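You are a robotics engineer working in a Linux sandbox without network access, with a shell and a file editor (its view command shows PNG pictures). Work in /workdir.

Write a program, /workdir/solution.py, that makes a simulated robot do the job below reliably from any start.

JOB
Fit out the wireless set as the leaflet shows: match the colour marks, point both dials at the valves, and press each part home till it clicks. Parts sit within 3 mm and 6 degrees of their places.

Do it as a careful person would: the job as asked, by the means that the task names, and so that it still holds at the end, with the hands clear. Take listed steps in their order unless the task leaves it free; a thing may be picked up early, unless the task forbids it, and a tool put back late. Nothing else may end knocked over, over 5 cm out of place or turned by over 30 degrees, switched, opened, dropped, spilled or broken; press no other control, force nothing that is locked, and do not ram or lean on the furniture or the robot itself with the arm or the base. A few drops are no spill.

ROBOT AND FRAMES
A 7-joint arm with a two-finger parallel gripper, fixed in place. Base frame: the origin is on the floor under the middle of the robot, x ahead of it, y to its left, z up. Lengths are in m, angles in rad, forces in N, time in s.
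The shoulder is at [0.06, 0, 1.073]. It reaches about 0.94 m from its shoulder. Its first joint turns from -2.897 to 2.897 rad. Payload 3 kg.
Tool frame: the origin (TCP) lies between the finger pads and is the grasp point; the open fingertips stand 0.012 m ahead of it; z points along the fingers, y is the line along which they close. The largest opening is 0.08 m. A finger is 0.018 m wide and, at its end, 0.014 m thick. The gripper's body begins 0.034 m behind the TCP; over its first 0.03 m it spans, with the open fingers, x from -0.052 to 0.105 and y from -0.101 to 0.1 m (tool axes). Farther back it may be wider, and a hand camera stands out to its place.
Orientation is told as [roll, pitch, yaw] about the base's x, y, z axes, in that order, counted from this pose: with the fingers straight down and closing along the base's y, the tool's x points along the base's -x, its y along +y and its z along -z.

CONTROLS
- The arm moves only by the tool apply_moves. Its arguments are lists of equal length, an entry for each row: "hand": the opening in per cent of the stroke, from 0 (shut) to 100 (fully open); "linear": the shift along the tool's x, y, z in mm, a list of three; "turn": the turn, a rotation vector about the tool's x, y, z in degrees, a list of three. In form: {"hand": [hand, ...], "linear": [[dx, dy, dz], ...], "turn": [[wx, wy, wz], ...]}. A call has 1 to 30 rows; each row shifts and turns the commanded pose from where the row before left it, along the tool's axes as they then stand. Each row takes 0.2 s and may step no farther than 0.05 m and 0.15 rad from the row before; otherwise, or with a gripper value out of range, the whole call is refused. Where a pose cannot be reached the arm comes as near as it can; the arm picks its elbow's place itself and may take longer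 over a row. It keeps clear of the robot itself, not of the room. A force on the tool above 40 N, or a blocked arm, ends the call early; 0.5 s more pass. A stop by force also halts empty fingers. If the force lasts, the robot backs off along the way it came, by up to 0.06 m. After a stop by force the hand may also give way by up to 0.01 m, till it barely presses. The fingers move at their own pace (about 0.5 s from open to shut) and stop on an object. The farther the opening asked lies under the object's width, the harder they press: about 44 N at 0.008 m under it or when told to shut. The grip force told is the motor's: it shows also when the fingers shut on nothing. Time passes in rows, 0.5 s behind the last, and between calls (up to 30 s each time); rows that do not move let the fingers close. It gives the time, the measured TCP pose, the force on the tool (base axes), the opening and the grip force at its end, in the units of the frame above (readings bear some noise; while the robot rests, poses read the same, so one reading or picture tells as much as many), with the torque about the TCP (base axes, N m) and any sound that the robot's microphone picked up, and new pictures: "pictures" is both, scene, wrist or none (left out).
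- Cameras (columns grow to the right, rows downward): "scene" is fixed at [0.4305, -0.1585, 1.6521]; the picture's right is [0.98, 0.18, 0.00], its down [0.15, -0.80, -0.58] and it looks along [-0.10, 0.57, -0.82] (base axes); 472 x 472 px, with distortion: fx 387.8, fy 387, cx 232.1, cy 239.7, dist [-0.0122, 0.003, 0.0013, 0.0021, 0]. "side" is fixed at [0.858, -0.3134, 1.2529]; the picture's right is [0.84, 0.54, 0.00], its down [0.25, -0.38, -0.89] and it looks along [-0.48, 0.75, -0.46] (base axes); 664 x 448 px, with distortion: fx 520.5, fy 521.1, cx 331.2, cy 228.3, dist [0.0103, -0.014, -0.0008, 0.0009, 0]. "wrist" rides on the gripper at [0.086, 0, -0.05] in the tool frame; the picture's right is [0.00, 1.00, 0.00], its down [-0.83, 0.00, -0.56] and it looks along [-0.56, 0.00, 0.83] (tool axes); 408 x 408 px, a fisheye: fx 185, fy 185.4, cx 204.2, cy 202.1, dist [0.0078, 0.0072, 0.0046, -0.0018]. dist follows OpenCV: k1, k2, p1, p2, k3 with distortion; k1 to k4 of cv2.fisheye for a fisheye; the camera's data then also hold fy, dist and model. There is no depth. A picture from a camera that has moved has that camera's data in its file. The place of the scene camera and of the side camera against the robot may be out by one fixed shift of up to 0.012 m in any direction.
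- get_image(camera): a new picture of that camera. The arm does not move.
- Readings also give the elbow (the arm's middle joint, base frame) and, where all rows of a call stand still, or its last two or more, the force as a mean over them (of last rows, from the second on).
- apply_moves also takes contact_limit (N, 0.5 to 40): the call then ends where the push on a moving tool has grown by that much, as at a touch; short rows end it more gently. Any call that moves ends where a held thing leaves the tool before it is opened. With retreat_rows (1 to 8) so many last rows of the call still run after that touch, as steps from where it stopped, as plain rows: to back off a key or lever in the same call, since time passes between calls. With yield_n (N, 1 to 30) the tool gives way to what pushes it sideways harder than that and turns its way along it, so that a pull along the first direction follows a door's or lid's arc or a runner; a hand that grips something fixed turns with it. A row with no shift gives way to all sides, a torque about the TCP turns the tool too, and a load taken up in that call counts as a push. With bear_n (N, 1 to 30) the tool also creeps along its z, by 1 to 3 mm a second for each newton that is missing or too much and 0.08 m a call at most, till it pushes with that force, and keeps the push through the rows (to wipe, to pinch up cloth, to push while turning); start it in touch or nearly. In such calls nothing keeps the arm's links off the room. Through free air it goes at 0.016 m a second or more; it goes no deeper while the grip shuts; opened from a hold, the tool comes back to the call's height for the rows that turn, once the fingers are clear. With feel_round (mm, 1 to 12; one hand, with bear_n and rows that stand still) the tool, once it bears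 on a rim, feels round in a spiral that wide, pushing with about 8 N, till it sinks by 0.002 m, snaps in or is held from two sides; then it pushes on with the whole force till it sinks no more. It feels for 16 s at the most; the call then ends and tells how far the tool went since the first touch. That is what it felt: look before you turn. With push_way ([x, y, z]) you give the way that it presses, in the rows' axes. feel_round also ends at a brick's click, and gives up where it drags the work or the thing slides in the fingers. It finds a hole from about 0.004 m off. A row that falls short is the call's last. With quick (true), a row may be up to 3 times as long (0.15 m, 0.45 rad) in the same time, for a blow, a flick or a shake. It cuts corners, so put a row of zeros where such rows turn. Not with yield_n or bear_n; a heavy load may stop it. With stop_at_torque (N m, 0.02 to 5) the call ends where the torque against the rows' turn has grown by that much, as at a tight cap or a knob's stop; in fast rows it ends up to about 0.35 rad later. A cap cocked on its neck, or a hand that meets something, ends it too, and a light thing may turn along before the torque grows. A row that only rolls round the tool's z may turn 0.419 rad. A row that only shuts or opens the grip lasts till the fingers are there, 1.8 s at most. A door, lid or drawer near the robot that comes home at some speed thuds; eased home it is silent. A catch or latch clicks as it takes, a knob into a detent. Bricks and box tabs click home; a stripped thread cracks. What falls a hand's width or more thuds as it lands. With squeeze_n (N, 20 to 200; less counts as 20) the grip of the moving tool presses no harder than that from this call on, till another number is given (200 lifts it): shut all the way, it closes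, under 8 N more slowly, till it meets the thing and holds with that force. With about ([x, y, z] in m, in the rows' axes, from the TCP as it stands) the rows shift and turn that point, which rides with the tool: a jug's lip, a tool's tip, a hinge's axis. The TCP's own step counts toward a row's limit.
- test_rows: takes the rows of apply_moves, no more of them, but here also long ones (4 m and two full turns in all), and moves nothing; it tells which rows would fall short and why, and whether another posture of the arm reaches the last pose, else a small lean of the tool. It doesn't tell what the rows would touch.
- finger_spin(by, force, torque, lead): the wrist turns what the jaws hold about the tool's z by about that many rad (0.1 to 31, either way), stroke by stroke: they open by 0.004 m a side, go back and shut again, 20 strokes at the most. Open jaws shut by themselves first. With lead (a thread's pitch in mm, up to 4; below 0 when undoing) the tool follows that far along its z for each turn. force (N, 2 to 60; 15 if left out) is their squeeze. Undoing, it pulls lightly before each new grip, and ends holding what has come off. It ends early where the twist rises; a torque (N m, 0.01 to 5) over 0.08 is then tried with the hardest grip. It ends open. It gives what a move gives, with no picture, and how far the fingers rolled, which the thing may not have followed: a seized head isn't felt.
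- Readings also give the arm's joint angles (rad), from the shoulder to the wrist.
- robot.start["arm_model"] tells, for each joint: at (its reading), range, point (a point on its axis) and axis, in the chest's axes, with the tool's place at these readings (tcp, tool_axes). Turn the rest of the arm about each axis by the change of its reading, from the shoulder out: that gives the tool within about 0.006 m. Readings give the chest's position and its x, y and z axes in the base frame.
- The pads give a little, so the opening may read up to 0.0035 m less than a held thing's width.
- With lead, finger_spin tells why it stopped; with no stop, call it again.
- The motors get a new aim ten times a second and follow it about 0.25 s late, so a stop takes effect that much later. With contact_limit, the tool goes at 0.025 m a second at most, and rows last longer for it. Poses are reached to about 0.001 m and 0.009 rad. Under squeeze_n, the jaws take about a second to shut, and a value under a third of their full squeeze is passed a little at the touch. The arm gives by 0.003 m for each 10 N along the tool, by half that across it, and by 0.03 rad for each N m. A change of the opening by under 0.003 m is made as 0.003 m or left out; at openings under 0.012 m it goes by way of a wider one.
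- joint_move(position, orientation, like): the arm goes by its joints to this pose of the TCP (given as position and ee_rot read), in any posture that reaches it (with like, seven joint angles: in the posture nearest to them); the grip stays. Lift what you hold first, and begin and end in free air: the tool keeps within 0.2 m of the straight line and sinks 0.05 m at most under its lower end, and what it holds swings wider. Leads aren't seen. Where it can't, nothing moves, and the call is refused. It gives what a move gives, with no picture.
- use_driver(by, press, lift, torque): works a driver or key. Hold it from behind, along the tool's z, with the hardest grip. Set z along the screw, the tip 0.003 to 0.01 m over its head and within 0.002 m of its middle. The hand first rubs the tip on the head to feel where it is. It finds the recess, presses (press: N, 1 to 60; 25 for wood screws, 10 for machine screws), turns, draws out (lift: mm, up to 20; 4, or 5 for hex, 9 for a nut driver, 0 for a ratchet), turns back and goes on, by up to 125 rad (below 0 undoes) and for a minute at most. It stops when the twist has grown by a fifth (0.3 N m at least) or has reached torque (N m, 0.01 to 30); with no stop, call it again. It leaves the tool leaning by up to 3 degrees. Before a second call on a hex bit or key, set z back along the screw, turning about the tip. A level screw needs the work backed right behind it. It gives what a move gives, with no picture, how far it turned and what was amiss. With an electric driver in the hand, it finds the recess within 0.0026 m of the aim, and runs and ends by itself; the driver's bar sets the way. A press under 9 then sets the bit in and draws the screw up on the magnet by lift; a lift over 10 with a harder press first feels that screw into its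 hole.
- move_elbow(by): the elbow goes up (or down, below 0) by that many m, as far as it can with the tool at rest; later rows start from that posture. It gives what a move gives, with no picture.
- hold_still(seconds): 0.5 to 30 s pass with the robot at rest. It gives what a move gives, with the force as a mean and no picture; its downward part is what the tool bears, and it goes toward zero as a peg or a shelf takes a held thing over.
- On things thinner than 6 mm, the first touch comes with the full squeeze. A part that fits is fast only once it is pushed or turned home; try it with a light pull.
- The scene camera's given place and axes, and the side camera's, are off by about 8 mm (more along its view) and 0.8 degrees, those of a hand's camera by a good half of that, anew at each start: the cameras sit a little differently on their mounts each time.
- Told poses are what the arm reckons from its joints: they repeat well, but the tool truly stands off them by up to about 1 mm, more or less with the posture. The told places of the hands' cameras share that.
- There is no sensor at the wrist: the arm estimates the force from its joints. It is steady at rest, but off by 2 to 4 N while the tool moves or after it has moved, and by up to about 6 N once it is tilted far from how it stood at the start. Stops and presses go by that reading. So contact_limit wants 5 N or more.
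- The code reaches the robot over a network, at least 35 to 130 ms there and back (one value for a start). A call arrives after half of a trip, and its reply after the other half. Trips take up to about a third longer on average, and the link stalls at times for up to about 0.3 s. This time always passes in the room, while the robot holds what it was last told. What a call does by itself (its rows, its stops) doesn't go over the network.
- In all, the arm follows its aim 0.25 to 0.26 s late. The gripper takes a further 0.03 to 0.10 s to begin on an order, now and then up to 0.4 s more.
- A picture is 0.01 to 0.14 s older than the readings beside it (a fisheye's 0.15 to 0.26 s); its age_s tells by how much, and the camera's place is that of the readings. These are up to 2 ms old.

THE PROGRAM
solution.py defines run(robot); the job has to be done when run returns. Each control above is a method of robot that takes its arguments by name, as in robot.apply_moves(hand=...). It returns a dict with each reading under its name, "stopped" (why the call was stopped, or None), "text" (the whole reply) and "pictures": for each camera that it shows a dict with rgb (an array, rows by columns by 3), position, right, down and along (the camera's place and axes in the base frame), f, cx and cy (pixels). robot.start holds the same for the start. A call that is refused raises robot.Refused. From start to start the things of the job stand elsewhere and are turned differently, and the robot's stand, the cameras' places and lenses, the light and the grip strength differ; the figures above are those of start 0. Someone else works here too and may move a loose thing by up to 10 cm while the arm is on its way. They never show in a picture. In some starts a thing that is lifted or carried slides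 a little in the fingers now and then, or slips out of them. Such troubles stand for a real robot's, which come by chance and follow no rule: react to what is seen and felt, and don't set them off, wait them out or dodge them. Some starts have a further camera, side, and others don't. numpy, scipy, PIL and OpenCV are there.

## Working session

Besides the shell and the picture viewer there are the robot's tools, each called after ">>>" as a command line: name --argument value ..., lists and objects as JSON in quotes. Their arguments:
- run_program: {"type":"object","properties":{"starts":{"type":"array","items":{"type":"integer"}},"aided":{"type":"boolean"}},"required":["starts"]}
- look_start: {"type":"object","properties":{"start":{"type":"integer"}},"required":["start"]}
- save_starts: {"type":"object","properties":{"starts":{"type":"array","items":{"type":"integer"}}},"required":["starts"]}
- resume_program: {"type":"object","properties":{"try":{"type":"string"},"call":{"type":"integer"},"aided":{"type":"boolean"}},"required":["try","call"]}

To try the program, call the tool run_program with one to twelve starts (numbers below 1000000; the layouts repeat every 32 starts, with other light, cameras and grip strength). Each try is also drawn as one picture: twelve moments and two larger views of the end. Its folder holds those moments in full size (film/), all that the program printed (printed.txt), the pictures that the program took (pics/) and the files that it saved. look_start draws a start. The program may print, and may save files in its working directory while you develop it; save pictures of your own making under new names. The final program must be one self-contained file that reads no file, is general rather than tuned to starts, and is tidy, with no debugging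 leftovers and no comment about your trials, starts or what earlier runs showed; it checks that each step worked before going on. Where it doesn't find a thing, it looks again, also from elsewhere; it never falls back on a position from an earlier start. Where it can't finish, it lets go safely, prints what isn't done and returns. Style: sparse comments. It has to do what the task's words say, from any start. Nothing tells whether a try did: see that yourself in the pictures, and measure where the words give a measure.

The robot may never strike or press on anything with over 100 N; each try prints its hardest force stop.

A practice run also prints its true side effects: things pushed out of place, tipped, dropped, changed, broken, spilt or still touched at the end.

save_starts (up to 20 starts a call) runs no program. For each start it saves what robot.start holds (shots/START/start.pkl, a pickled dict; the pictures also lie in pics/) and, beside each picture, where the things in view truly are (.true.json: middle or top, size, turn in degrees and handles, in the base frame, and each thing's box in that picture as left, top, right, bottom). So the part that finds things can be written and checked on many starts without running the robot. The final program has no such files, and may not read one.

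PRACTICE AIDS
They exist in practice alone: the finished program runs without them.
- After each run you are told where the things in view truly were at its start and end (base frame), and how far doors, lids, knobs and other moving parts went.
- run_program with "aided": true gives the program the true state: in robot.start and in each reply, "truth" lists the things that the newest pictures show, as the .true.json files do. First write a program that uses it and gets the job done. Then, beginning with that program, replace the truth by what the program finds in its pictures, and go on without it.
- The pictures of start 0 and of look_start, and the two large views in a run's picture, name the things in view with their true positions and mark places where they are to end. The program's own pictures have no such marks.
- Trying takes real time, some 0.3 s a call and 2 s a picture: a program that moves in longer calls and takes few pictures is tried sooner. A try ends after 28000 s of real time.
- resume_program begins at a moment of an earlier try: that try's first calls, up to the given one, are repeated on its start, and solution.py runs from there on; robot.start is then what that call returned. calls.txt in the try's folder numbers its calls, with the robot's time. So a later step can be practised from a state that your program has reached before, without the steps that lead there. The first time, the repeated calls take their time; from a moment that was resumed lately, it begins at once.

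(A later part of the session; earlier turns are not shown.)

View /workdir/v/a.png

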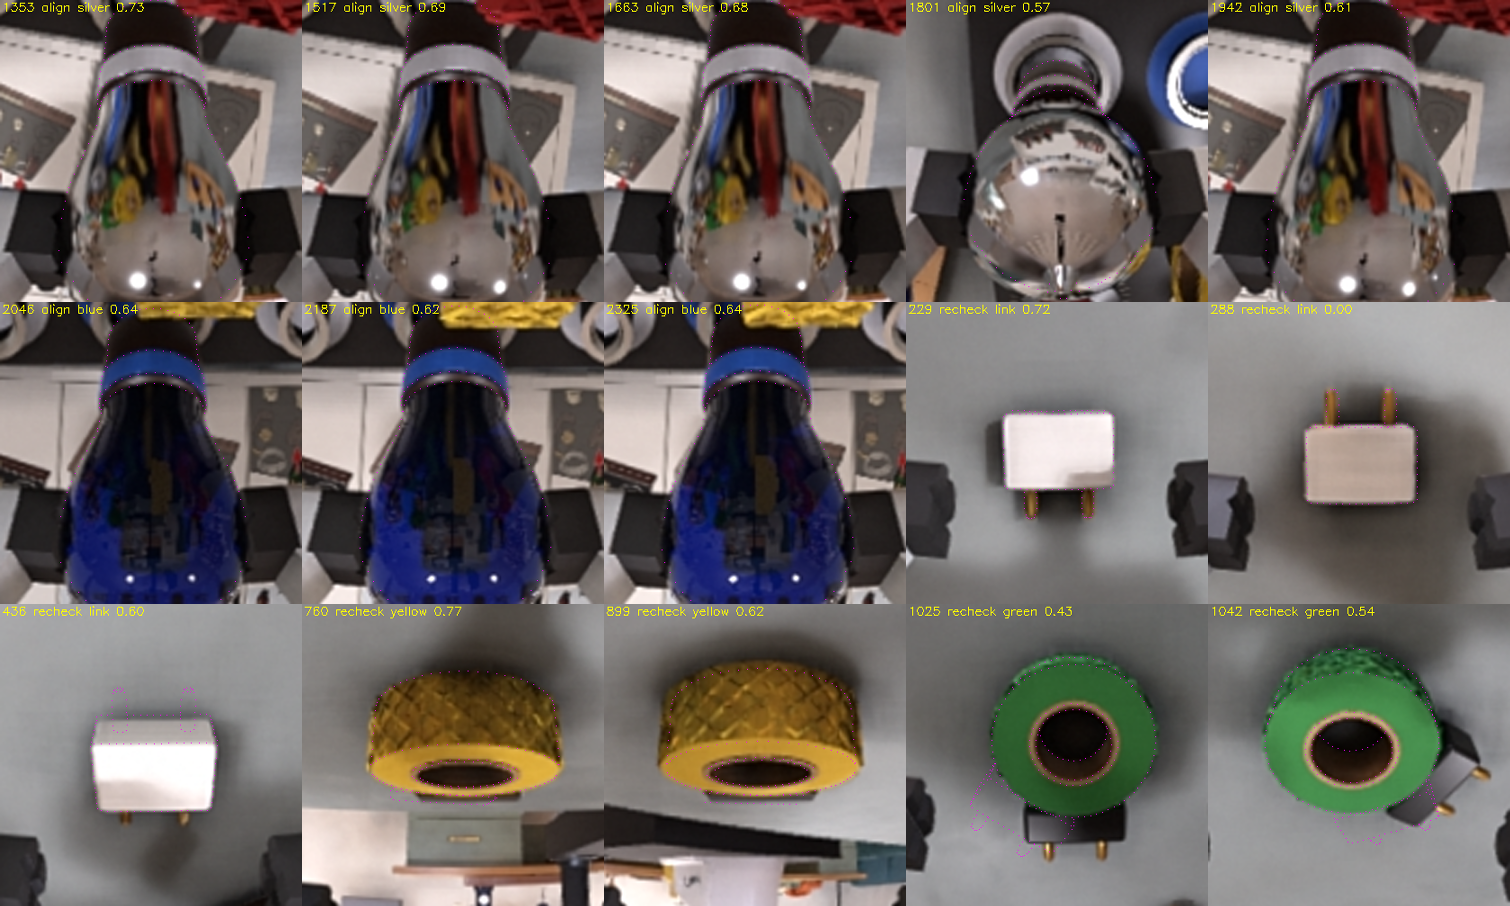

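```bash
cd /workdir; ls; wc -l src/*.py devtail.py build.py; cat build.py devtail.py
```

```text
__pycache__
ba.py
both.sh
build.py
cal4.npy
cam0.py
dev.py
devtail.py
fitset.py
hand.pkl
mont.py
mount4.pkl
pics
runs
sets.pkl
shots
solution.py
src
start0
sv.py
t1.py
t10.py
t11.py
t12.py
t13.py
t14.py
t15.py
t16.py
t2.py
t20.py
t21.py
t22.py
t3.py
t4.py
t5.py
t6.py
t7.py
t8.py
t9.py
tr.py
v
xa.py
xb.py
xl.py
    98 src/a_base.py
   148 src/b_shape.py
   140 src/c_model.py
   241 src/d_view.py
   334 src/e_find.py
   154 src/f_arm.py
   347 src/g_plan.py
    89 src/h_bench.py
   430 src/i_job.py
    64 devtail.py
     5 build.py
  2050 total
import glob,sys
text=''.join(open(f).read() for f in sorted(glob.glob('/workdir/src/*.py')))
if 'final' in sys.argv: text=''.join(l for l in text.splitlines(True) if not l.rstrip().endswith('#dev'))
else: text+=open('/workdir/devtail.py').read()+''.join('\n'+a for a in sys.argv[1:])+'\n'
open('/workdir/solution.py','w').write(text); compile(text,'solution.py','exec')


import sys, time, pickle, traceback
np.set_printoptions(precision=1, suppress=True, linewidth=170)
DEV = dict(robot=None, n=0, calls=0, t0=time.time(), truth=[], clock=0)
NAMES={'silver valve':'silver','blue valve':'blue','orange valve':'orange','red coil':'red','yellow coil':'yellow','green coil':'green','crystal detector':'detector','white link plug':'link','tuning dial':'dial','small cream knob':'knob'}
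MIDS=dict(link=6,detector=9,red=21,yellow=23,green=25,knob=10,dial=12,silver=43.5,blue=43.5,orange=43.5)
def note(*a): print('%4d %4.0f'%(DEV['calls'],time.time()-DEV['t0']),*[round(float(x),2) if isinstance(x,(float,np.floating)) else x for x in a],file=DEV['log'])
def dev_begin(robot):
    DEV['robot']=robot; DEV['log']=open('log.txt','w',buffering=1); DEV['t0']=time.time()
    for name in ('apply_moves','joint_move','get_image'):
        def wrap(f,name=name):
            def g(**k):
                DEV['calls']+=1; r=f(**k)
                if name=='get_image': DEV['truth']=r.get('truth',[])
                return r
            return g
        setattr(robot,name,wrap(getattr(robot,name)))
def dev_reading(arm):
    r=arm.reading; h=[l[:120] for l in r['text'].split('\n') if l.startswith('heard')]
    if r['stopped'] or h: note('  >>',str(r['stopped'])[:150],h,arm.force,'w',arm.width*1000)
def dev_true(kind,pose):
    c=pose(EZ*MIDS[kind]*MM); ts=[t for t in DEV['truth'] if NAMES.get(t['name'])==kind]
    if not ts: return ''
    t=min(ts,key=lambda t:np.linalg.norm(c-t['centre']))
    return 'ERR %s tilt %.0f/%s'%((c-t['centre'])/MM,angle(pose.R[:,2],EZ)/DEG,t['tilt'])
def dev_crop(view,shape,poses,tag):
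    P=[view.project(p(Edges(view,shape,p).points)) for p in poses]; c=view.project(poses[0](shape.skin(7)[0].mean(0)))
    lo=np.clip(c-70,0,408-140).astype(int); im=cv2.resize(view.rgb[lo[1]:lo[1]+140,lo[0]:lo[0]+140,::-1],None,fx=2.4,fy=2.4,interpolation=cv2.INTER_CUBIC)
    for px,col in zip(P,((255,0,255),(0,255,0))):
        for u in ((px-lo+.5)*2.4-.5).round().astype(int): cv2.circle(im,(int(u[0]),int(u[1])),0,col,-1)
    cv2.putText(im,'%d %s'%(DEV['calls'],tag),(2,12),0,.45,(0,255,255)); cv2.imwrite('m%04d_%s.png'%(DEV['calls'],tag.split()[0]),im)
def dev_pack(v): return (v.data,v.tool.p.copy(),v.tool.R.copy(),v.opening,v.mount.p.copy(),v.mount.R.copy())
def dev_dump(tag,job,views,**k):
    b=job.bench; T=b.terrain
    pickle.dump(dict(views=[dev_pack(v) for v in views],chassis=(b.chassis.p.copy(),b.chassis.R.copy()),frame=(T.frame.p.copy(),T.frame.R.copy()),terrain=(T.height.astype('f2'),T.boards,T.table),colour=job.colour,
        loose=[(p.kind,p.pose.p.copy(),p.pose.R.copy(),p.merit) for p in b.loose],fitted=[(k_,s.p.copy()) for k_,s in b.fitted],truth=DEV['truth'],**k),open('d%04d_%s.pkl'%(DEV['calls'],tag),'wb'))
def dev_survey(job,views):
    S=job.bench.chassis; note('survey',len(views),' '.join('%s(%.0f,%.0f)%.0f'%(p.kind[:3],*(S.inv()(p.middle)/MM)[:2],p.merit*100) for p in job.bench.loose)); dev_dump('survey',job,views)
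def dev_seen(tag,job,part,merit,pose,views):
    if pose is None: note(tag,part.kind,'NONE')
    else:
        q=matched(part.kind,pose,part.pose); note(tag,part.kind,merit,'moved',(q(KINDS[part.kind].middle)-part.middle)/MM,np.linalg.norm(rotvec(q.R@part.pose.R.T))/DEG,dev_true(part.kind,pose))
    if views: dev_crop(views[-1],part.shape,[pose or part.pose],'%s %s %.2f'%(tag,part.kind,merit)); dev_dump(tag,job,views,part=(part.kind,part.pose.p.copy(),part.pose.R.copy()))
def dev_held(tag,job):
    if not DEV.get('extra',1): return
    v=job.arm.look(); p=job.held; e=job.arm.pose@p.pose; f,sh=fit_held(p.kind,e,v); R=v.tool.R
    note(tag,sh,'d',(f.p-e.p)@R/MM,rotvec(f.R@e.R.T)@R/DEG,'model',dev_true(p.kind,e)); dev_dump(tag,job,[v],part=(p.kind,e.p.copy(),e.R.copy()))
def dev_align(job,view,pose,share,near,seen,move):
    p=job.held; e=job.arm.pose@p.pose; S=job.bench.chassis; R=view.tool.R
    note('align',p.kind,share,'d',(pose.p-e.p)@R/MM,rotvec(pose.R@e.R.T)@R/DEG,'set',seen,((near@S.inv()@move.goal).p-move.goal.p)/MM,'model',dev_true(p.kind,e),'fit',dev_true(p.kind,pose))
    dev_crop(view,p.shape,[pose],'align %s %.2f'%(p.kind,share)); dev_dump('align',job,[view],part=(p.kind,e.p.copy(),e.R.copy()),goal=(move.goal.p.copy(),move.goal.R.copy()))
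def dev_desc(S,t):
    R=S.R.T@t.R; return '(az%.0f ln%.0f cam%+.0f)'%(np.arctan2(-R[1,2],-R[0,2])/DEG,np.arccos(min(-R[2,2],1))/DEG,np.arcsin(R[2,0])/DEG)
def dev_plan(job,kind,seat,m,part):
    S=job.bench.chassis
    if np.isinf(m.cost): dev_dump('noplan',job,[]); return note('PLAN none',kind,seat.p[0]*1000)
    what='fit' if m.seated else 'drag' if not m.width else 'stage' if part.kind==kind else 'park'
    note('PLAN',what,part.kind,(S.inv()(part.middle)/MM).round(),'->',(S.inv()(m.goal(KINDS[part.kind].middle))/MM).round()[:2],'c%.1f'%m.cost,dev_desc(S,m.start),dev_desc(S,m.end))
def dev_stop(job): pass
_run=run
def run(robot):
    try: _run(robot)
    except Exception: traceback.print_exc(file=DEV['log']); print('CRASH')
```

```bash
cd /workdir; cat src/a_base.py src/b_shape.py src/c_model.py
```

```text
"""Fits out the wireless set: knobs, dials, links and detector, coils, valves."""
import os
import re
from collections import Counter, namedtuple
from functools import lru_cache
from itertools import product

os.environ.setdefault("OPENBLAS_NUM_THREADS", "1")

import cv2
import numpy as np
from scipy import ndimage
from scipy.optimize import least_squares
from scipy.spatial.transform import Rotation

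cv2.setNumThreads(1)

MM = 0.001
DEG = np.pi / 180
EX, EY, EZ = np.eye(3)
DOWN = np.diag([-1.0, 1.0, -1.0])
SIGHTS = np.array([[np.sqrt(1 - z * z) * np.cos(2.4 * i), np.sqrt(1 - z * z) * np.sin(2.4 * i), z]
                   for i, z in enumerate(np.linspace(-1, 1, 120))])


# ---------------------------------------------------------------- geometry

def unit(v):
    v = np.asarray(v, float)
    return v / (np.linalg.norm(v, axis=-1, keepdims=True) + 1e-12)


def rot(vector):
    return Rotation.from_rotvec(np.array(vector)).as_matrix()


def rotvec(matrix):
    return Rotation.from_matrix(np.array(matrix)).as_rotvec()


def angle(a, b):
    return np.arccos(np.clip(unit(a) @ unit(b), -1, 1))


def turn_onto(a, b):
    return rot(unit(np.cross(a, b)) * angle(a, b))


def lean(yaw, tilt=0, roll=0):
    """Tool axes; the hand leans towards yaw (away, for a negative tilt), its camera lies opposite."""
    angles = np.stack(np.broadcast_arrays(roll, tilt, yaw), -1)
    return Rotation.from_euler("xyz", angles, degrees=True).as_matrix() @ DOWN


def combinations(*values):
    """Every combination of the values, as one array for each of them."""
    return np.array(list(product(*values)), float).T


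class Pose:
    """A place with its axes, or an array of them."""

    def __init__(self, p=(0, 0, 0), R=np.eye(3)):
        p, R = np.array(p, float), np.array(R, float)
        size = np.broadcast_shapes(p.shape[:-1], R.shape[:-2])
        self.p, self.R = np.broadcast_to(p, (*size, 3)), np.broadcast_to(R, (*size, 3, 3))

    def __call__(self, points):
        origin = self.p if self.p.ndim == 1 else self.p[..., None, :]
        return np.asarray(points) @ self.R.swapaxes(-1, -2) + origin

    def __matmul__(self, other):
        return Pose(self.p + (self.R @ other.p[..., None])[..., 0], self.R @ other.R)

    def __getitem__(self, index):
        return Pose(self.p[index], self.R[index])

    def inv(self):
        return Pose(-self.R.T @ self.p, self.R.T)

    def shifted(self, by):
        return Pose(self.p + by, self.R)

    def turned(self, by, about=None):
        about = self.p if about is None else about
        return Pose(about + by @ (self.p - about), by @ self.R)

    def towards(self, other, share):
        turn = rot(share * rotvec(other.R @ self.R.T))
        return Pose(self.p + share * (other.p - self.p), turn @ self.R)


def stack(poses):
    return Pose([pose.p for pose in poses], [pose.R for pose in poses])


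def spins(count):
    return Pose(R=rot(np.arange(count)[:, None] * EZ * 2 * np.pi / count))


# ---------------------------------------------------------------- solid models

class Shape:
    """Boxes and turned surfaces, given in mm, each with a material."""

    def __init__(self, step=2.0):
        self.step = step * MM
        self.boxes, self.cones, self.circles, self.lines = [], [], [], []

    def box(self, material, centre, size, edges=True):
        centre, half = np.array(centre) * MM, np.array(size) * MM / 2
        self.boxes.append((centre, half, MATERIAL[material]))
        for axis in range(3 if edges else 0):
            a, b = np.eye(3)[[(axis + 1) % 3, (axis + 2) % 3]] * half
            reach = np.eye(3)[axis] * half
            for corner in (a + b, a - b, b - a, -a - b):
                if min(size) > 0.5 or corner[2] > 0:
                    self.lines.append((centre + corner - reach, centre + corner + reach))
        return self

    def turned(self, centre, profile, axis=2):
        """profile: (radius, height, material up to the next point), anticlockwise."""
        frame = Pose(np.array(centre) * MM, np.roll(np.eye(3), 2 - axis, axis=1))
        points = np.array([row[:2] for row in profile], float) * MM
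        steps = unit(np.diff(points, axis=0))
        normals = steps[:, ::-1] * [1, -1]
        for i, row in enumerate(profile[:-1]):
            self.cones.append((frame, *points[i], *points[i + 1], MATERIAL[row[2]]))
        for i, (radius, height) in enumerate(points):
            before, after = max(i - 1, 0), min(i, len(steps) - 1)
            marked = (before == after or steps[before] @ steps[after] < 0.7
                      or profile[before][2] != profile[after][2])
            if radius > 0:
                self.circles.append((frame, radius, height, marked, normals[[before, after]]))
        return self

    def cast(self, origin, rays):
        """Depth and material (-1 for none) along each ray."""
        depth, material = np.full(len(rays), np.inf), np.full(len(rays), -1)

        def keep(t, valid, kind):
            nearer = valid & (t > 0) & (t < depth)
            depth[nearer], material[nearer] = t[nearer], kind

        with np.errstate(all="ignore"):
            inverse = 1 / rays
            for centre, half, kind in self.boxes:
                mid, spread = (centre - origin) * inverse, np.abs(half * inverse)
                enter = (mid - spread).max(1)
                keep(enter, enter <= (mid + spread).min(1), kind)
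            last = None
            for frame, r0, h0, r1, h1, kind in self.cones:
                if frame is not last:
                    last = frame
                    ox, oy, oz = ((origin - frame.p) @ frame.R).T
                    dx, dy, dz = (rays @ frame.R).T
                    dd, od, oo = dx * dx + dy * dy, ox * dx + oy * dy, ox * ox + oy * oy
                if abs(h1 - h0) < 1e-6:
                    t = (h0 - oz) / dz
                    square = dd * t * t + 2 * od * t + oo
                    keep(t, (square - r0 * r0) * (square - r1 * r1) <= 0, kind)
                    continue
                slope = (r1 - r0) / (h1 - h0)
                radius, growth = r0 + slope * (oz - h0), slope * dz
                a, b = dd - growth * growth, od - radius * growth
                root = np.sqrt(b * b - a * (oo - radius * radius))
                for t in ((-b - root) / a, (-b + root) / a):
                    height = oz + t * dz
                    keep(t, (height - h0) * (height - h1) <= 0, kind)
        return depth, material

    def shares(self, length, least=1):
        count = max(least, int(length / self.step))
        return (np.arange(count)[:, None] + 0.5) / count

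    def outline(self, eye):
        """Points and tangents of all edges and silhouettes as seen from eye."""
        lines, points, tangents = list(self.lines), [], []
        for frame, r0, h0, r1, h1, _ in self.cones:
            e = frame.inv()(eye)
            if abs(h1 - h0) < 1e-6:
                continue
            cosine = (r0 + (r1 - r0) / (h1 - h0) * (e[2] - h0)) / (np.hypot(*e[:2]) + 1e-9)
            for side in (-1, 1) if abs(cosine) < 1 else ():
                at = np.arctan2(e[1], e[0]) + side * np.arccos(cosine)
                out = np.array([np.cos(at), np.sin(at), 0])
                lines.append((frame(r0 * out + h0 * EZ), frame(r1 * out + h1 * EZ)))
        for a, b in lines:
            points.append(a + self.shares(np.linalg.norm(b - a)) * (b - a))
            tangents.append(np.broadcast_to(unit(b - a), points[-1].shape))
        for frame, radius, height, marked, normals in self.circles:
            at = 2 * np.pi * self.shares(2 * np.pi * radius, 8)
            out = np.cos(at) * EX + np.sin(at) * EY
            if not marked:
                sight = frame.inv()(eye) - radius * out - height * EZ
                facing = np.c_[(sight * out).sum(1), sight[:, 2]] @ normals.T
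                out = out[facing.prod(1) < 0]
            points.append(frame(radius * out + height * EZ))
            tangents.append(out[:, [1, 0, 2]] * [-1, 1, 0] @ frame.R.T)
        return np.vstack(points), np.vstack(tangents)

    def edges(self, eye, gap):
        """The outline that eye sees: points, tangents, normals and the materials on both sides."""
        points, tangents = self.outline(eye)
        rays, distance = unit(points - eye), np.linalg.norm(points - eye, axis=1)
        good = (self.cast(eye, rays)[0] > distance - 0.8 * MM) & (np.abs((rays * tangents).sum(1)) < 0.95)
        across = unit(np.cross(rays, tangents))[good]
        sides = [self.cast(eye, unit(rays[good] + side * across))[1] for side in (-gap, gap)]
        return points[good], tangents[good], across, np.array(sides).T

    @lru_cache(None)
    def skin(self, step):
        """Evenly spread surface points with their normals, materials and areas."""
        patches = []

        def spread(length):
            count = max(1, round(length / (step * MM)))
            return (np.arange(count) + 0.5) / count

        for centre, half, kind in self.boxes:
            for normal in np.vstack([np.eye(3), -np.eye(3)]):
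                a, b = (np.roll(np.abs(normal), k) * 2 * half for k in (1, 2))
                u, v = np.meshgrid(spread(a.sum()) - 0.5, spread(b.sum()) - 0.5)
                points = centre + normal * half + u.reshape(-1, 1) * a + v.reshape(-1, 1) * b
                patches.append((points, normal, kind, a.sum() * b.sum()))
        for frame, r0, h0, r1, h1, kind in self.cones:
            length = np.hypot(r1 - r0, h1 - h0)
            shares = spread(length)
            for share in shares:
                radius, height = r0 + share * (r1 - r0), h0 + share * (h1 - h0)
                at = 2 * np.pi * (spread(2 * np.pi * radius)[:, None] + share)
                out = np.cos(at) * EX + np.sin(at) * EY
                normals = unit(out * (h1 - h0) - EZ * (r1 - r0)) @ frame.R.T
                patches.append((frame(radius * out + height * EZ), normals, kind,
                                2 * np.pi * radius * length / len(shares)))
        table = np.vstack([np.c_[p, np.broadcast_to(n, p.shape), np.tile((k, a / len(p)), (len(p), 1))]
                           for p, n, k, a in patches])
        return table[:, :3], table[:, 3:6], table[:, 6].astype(int), table[:, 7]

    @lru_cache(None)
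    def exposure(self, step):
        """The area that each skin point shows towards each of the SIGHTS."""
        points, normals, _, areas = self.skin(step)
        rays = np.repeat(-SIGHTS, len(points), axis=0)
        depth = self.cast(np.tile(points, (len(SIGHTS), 1)) - rays, rays)[0]
        return (depth > 1 - 0.3 * MM).reshape(len(SIGHTS), -1) * np.maximum(SIGHTS @ normals.T, 0) * areas


# Log brightness, redness and blueness of each material against the table: mean and spread.
COLOURS = dict(
    table=(0.0, 0.08, 0.0, 0.012, 0.0, 0.012), shadow=(-0.35, 0.25, 0.0, 0.02, 0.0, 0.018),
    wood=(-0.05, 0.25, 0.28, 0.04, -0.33, 0.05), black=(-1.25, 0.4, 0.06, 0.05, 0.0, 0.045),
    white=(0.45, 0.25, 0.025, 0.03, 0.01, 0.025), cream=(0.2, 0.35, 0.085, 0.03, -0.13, 0.04),
    brass=(-0.45, 0.4, 0.19, 0.08, -0.36, 0.15), red=(-0.7, 0.35, 1.0, 0.17, -0.06, 0.07),
    yellow=(-0.15, 0.4, 0.18, 0.06, -0.82, 0.15), green=(-0.55, 0.35, -0.52, 0.14, -0.51, 0.09),
    blue=(-0.7, 0.4, -0.15, 0.15, 0.45, 0.15), orange=(-0.4, 0.4, 0.52, 0.08, -0.55, 0.13),
    brown=(-1.2, 0.4, 0.28, 0.09, -0.1, 0.1), silver=(-0.15, 0.35, 0.09, 0.08, -0.04, 0.08),
    blue_glass=(-1.25, 0.35, 0.02, 0.12, 0.33, 0.17), glass=(-0.65, 0.45, 0.06, 0.08, -0.06, 0.1),
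    orange_glass=(-1.1, 0.3, 0.65, 0.18, -0.27, 0.14), hole=(-1.5, 0.4, 0.25, 0.12, -0.3, 0.15))
MATERIAL = {name: i for i, name in enumerate(COLOURS)}
MEAN, SPREAD = np.array(list(COLOURS.values())).reshape(-1, 3, 2).transpose(2, 0, 1)
TINT = np.exp(MEAN @ [[1, 1, 1], [2 / 3, -1 / 3, -1 / 3], [-1 / 3, -1 / 3, 2 / 3]])

# Places on the set, in mm from the middle of its underside: x to the right, y to the back.
DECK, BLOCK_TOP = 40.5, 54.3
SHAFT_ROW, SOCKET_ROW, VALVE_ROW = -67.4, 4.6, 70.8
KNOB_SHAFTS, DIAL_SHAFTS = (-50, 0, 50), (-118, 118)
SOCKETS = (("red", -122), ("yellow", -68), ("green", -14), ("brass", 38),
           ("white", 84), ("white", 128))
HOLDERS = (("white", -124), ("blue", -62), ("white", 0), ("orange", 62), ("white", 124))


def set_shape():
    shape = Shape(3).box("black", (0, 0, DECK - 2), (318, 208.5, 4))
    for colour, x in SOCKETS:
        shape.box(colour, (x, SOCKET_ROW, DECK), (34, 53, 0.2))
        shape.box("brown", (x, SOCKET_ROW, (DECK + BLOCK_TOP) / 2), (17.6, 37.4, BLOCK_TOP - DECK))
        for y in (-9.5, 9.5):
            shape.turned((x, SOCKET_ROW + y, BLOCK_TOP + 0.1),
                         [(4.4, 0, "brass"), (1.9, 0, "hole"), (0, 0, "hole")])
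    for colour, x in HOLDERS:
        shape.turned((x, VALVE_ROW, DECK + 0.1),
                     [(26, 0, colour), (18, 0, "hole"), (18, 8.3, "silver"), (14.3, 8.3, "hole"),
                      (14.3, 0, colour), (0, 0, colour)])
    for x in KNOB_SHAFTS + DIAL_SHAFTS:
        shape.turned((x, SHAFT_ROW, DECK),
                     [(5.6, 2, "silver"), (2.7, 2, "brass"), (2.7, 12, "brass"), (0, 12, "brass")])
    return shape


SET = set_shape()
PLINTH = Shape().box("brown", (0, 0, 18), (330, 221, 36))


def with_pins(shape):
    for y in (-9.5, 9.5):
        shape.turned((0, y, 0), [(0, -12, "brass"), (1.2, -12, "brass"), (2, -10, "brass"),
                                 (2, 0, "brass")])
    return shape


def coil_shape(colour, radius):
    shape = with_pins(Shape().box("black", (0, 0, 6.5), (16, 32, 13)))
    return shape.turned((0, 0, 12 + radius),
                        [(11.5, -8, "wood"), (13.3, -8, colour), (radius, -8, colour),
                         (radius, 8, colour), (13.3, 8, "wood"), (11.5, 8, "hole"),
                         (11.5, -8, "hole")], axis=0)


def detector_shape():
    shape = with_pins(Shape().box("black", (0, 0, 6.5), (16, 34, 13)))
    return shape.turned((0, 0, 21.4), [(0, -17, "brass"), (8.7, -17, "brass"), (8.7, -11, "brass"),
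                                       (7.5, -11, "glass"), (7.5, 11, "brass"), (8.7, 11, "brass"),
                                       (8.7, 17, "brass"), (0, 17, "brass")], axis=1)


def round_shape(material, profile):
    return Shape().turned((0, 0, 0), [(radius, height, material) for radius, height in profile])


def valve_shape(band, glass):
    bulb = ((13.2, 27), (13.7, 34), (16.5, 42), (19, 50), (20, 58), (19.8, 65), (16, 71), (11, 76),
            (3, 81), (0, 87))
    return Shape().turned((0, 0, 0), [(0, 0, "brown"), (13.1, 0, "brown"), (13.1, 17, "brown"),
                                      (14, 17, band), (14, 24.5, "brown")]
                          + [(radius, height, glass) for radius, height in bulb])


COILS, VALVES = dict(red=21, yellow=23, green=25), ("silver", "blue", "orange")
PLUGS = ("link", "detector", *COILS)
SHAPES = dict(
    knob=round_shape("cream", [(0, 0), (12.3, 0), (12.3, 4), (10.7, 5), (10.7, 18), (7, 21.5), (0, 21.5)]),
    dial=round_shape("black", [(0, 0), (26.7, 0), (26.7, 2.4), (16, 6), (16, 22.3), (14, 24.5), (0, 24.5)]
                     ).box("white", (0, 7, 24.5), (2.5, 14, 0.2)),
    link=with_pins(Shape().box("white", (0, 0, 12), (16, 34, 24))),
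    detector=detector_shape(),
    **{colour: coil_shape(colour, radius) for colour, radius in COILS.items()},
    silver=valve_shape("white", "silver"), blue=valve_shape("blue", "blue_glass"),
    orange=valve_shape("orange", "orange_glass"))

# A way to rest: the part's axes and the height of its middle (None: on anything level).
Rest = namedtuple("Rest", "R height")
# How a kind is told: its chief materials, their middle, their blob's size, its ways to rest.
Kind = namedtuple("Kind", "looks middle blob rests")


def describe(looks, middle, blob, lying=None):
    rests = [Rest(np.eye(3), None if lying else middle * MM)]
    for side in (-1, 1) if lying else ():
        rests.append(Rest(rot(EY * side * lying[0] * DEG), lying[1] * MM))
    return Kind(looks, EZ * middle * MM, blob, rests)


KINDS = dict(
    green=describe(["green"], 37, 13, (90, 8)), yellow=describe(["yellow"], 35, 12, (90, 8)),
    red=describe(["red"], 33, 11, (90, 8)), dial=describe(["black"], 12, 13),
    blue=describe(["blue_glass"], 57, 11, (84, 19.4)),
    orange=describe(["orange_glass"], 57, 11, (84, 19.4)),
    silver=describe(["silver"], 57, 11, (84, 19.4)), knob=describe(["cream"], 12, 7),
    link=describe(["white"], 12, 8, (90, 8)),
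    detector=describe(["brass", "black", "glass"], 14, 9, (90, 8.3)))


def seats(row, z, *places):
    return [(kind, Pose(np.array([x, row, z]) * MM)) for kind, x in places]


# The leaflet's steps: the parts of each, with their seats in the set's frame.
STEPS = (seats(SHAFT_ROW, DECK + 2.5, *(("knob", x) for x in KNOB_SHAFTS)),
         seats(SHAFT_ROW, DECK + 2.5, *(("dial", x) for x in DIAL_SHAFTS)),
         seats(SOCKET_ROW, BLOCK_TOP, ("link", 128), ("link", 84), ("detector", 38)),
         seats(SOCKET_ROW, BLOCK_TOP, *SOCKETS[2::-1]),
         seats(VALVE_ROW, DECK, *((colour.replace("white", "silver"), x) for colour, x in HOLDERS)))


def finger_shape(opening, shape=None):
    shape, inner = shape or Shape(), opening / MM / 2
    for side in (-1, 1):
        shape.box("black", (0, side * (inner + 7.3), 2.5), (18, 14.6, 19))
        shape.box("white", (0, side * (inner + 14), -11), (20, 14, 10))
        shape.box("white", (0, side * (inner + 20), -25), (23, 14, 20))
    return shape


def palm_shape():
    return Shape().box("white", (0, 0, -47), (39, 204, 26)).box("white", (0, 0, -86), (52, 206, 52))
```

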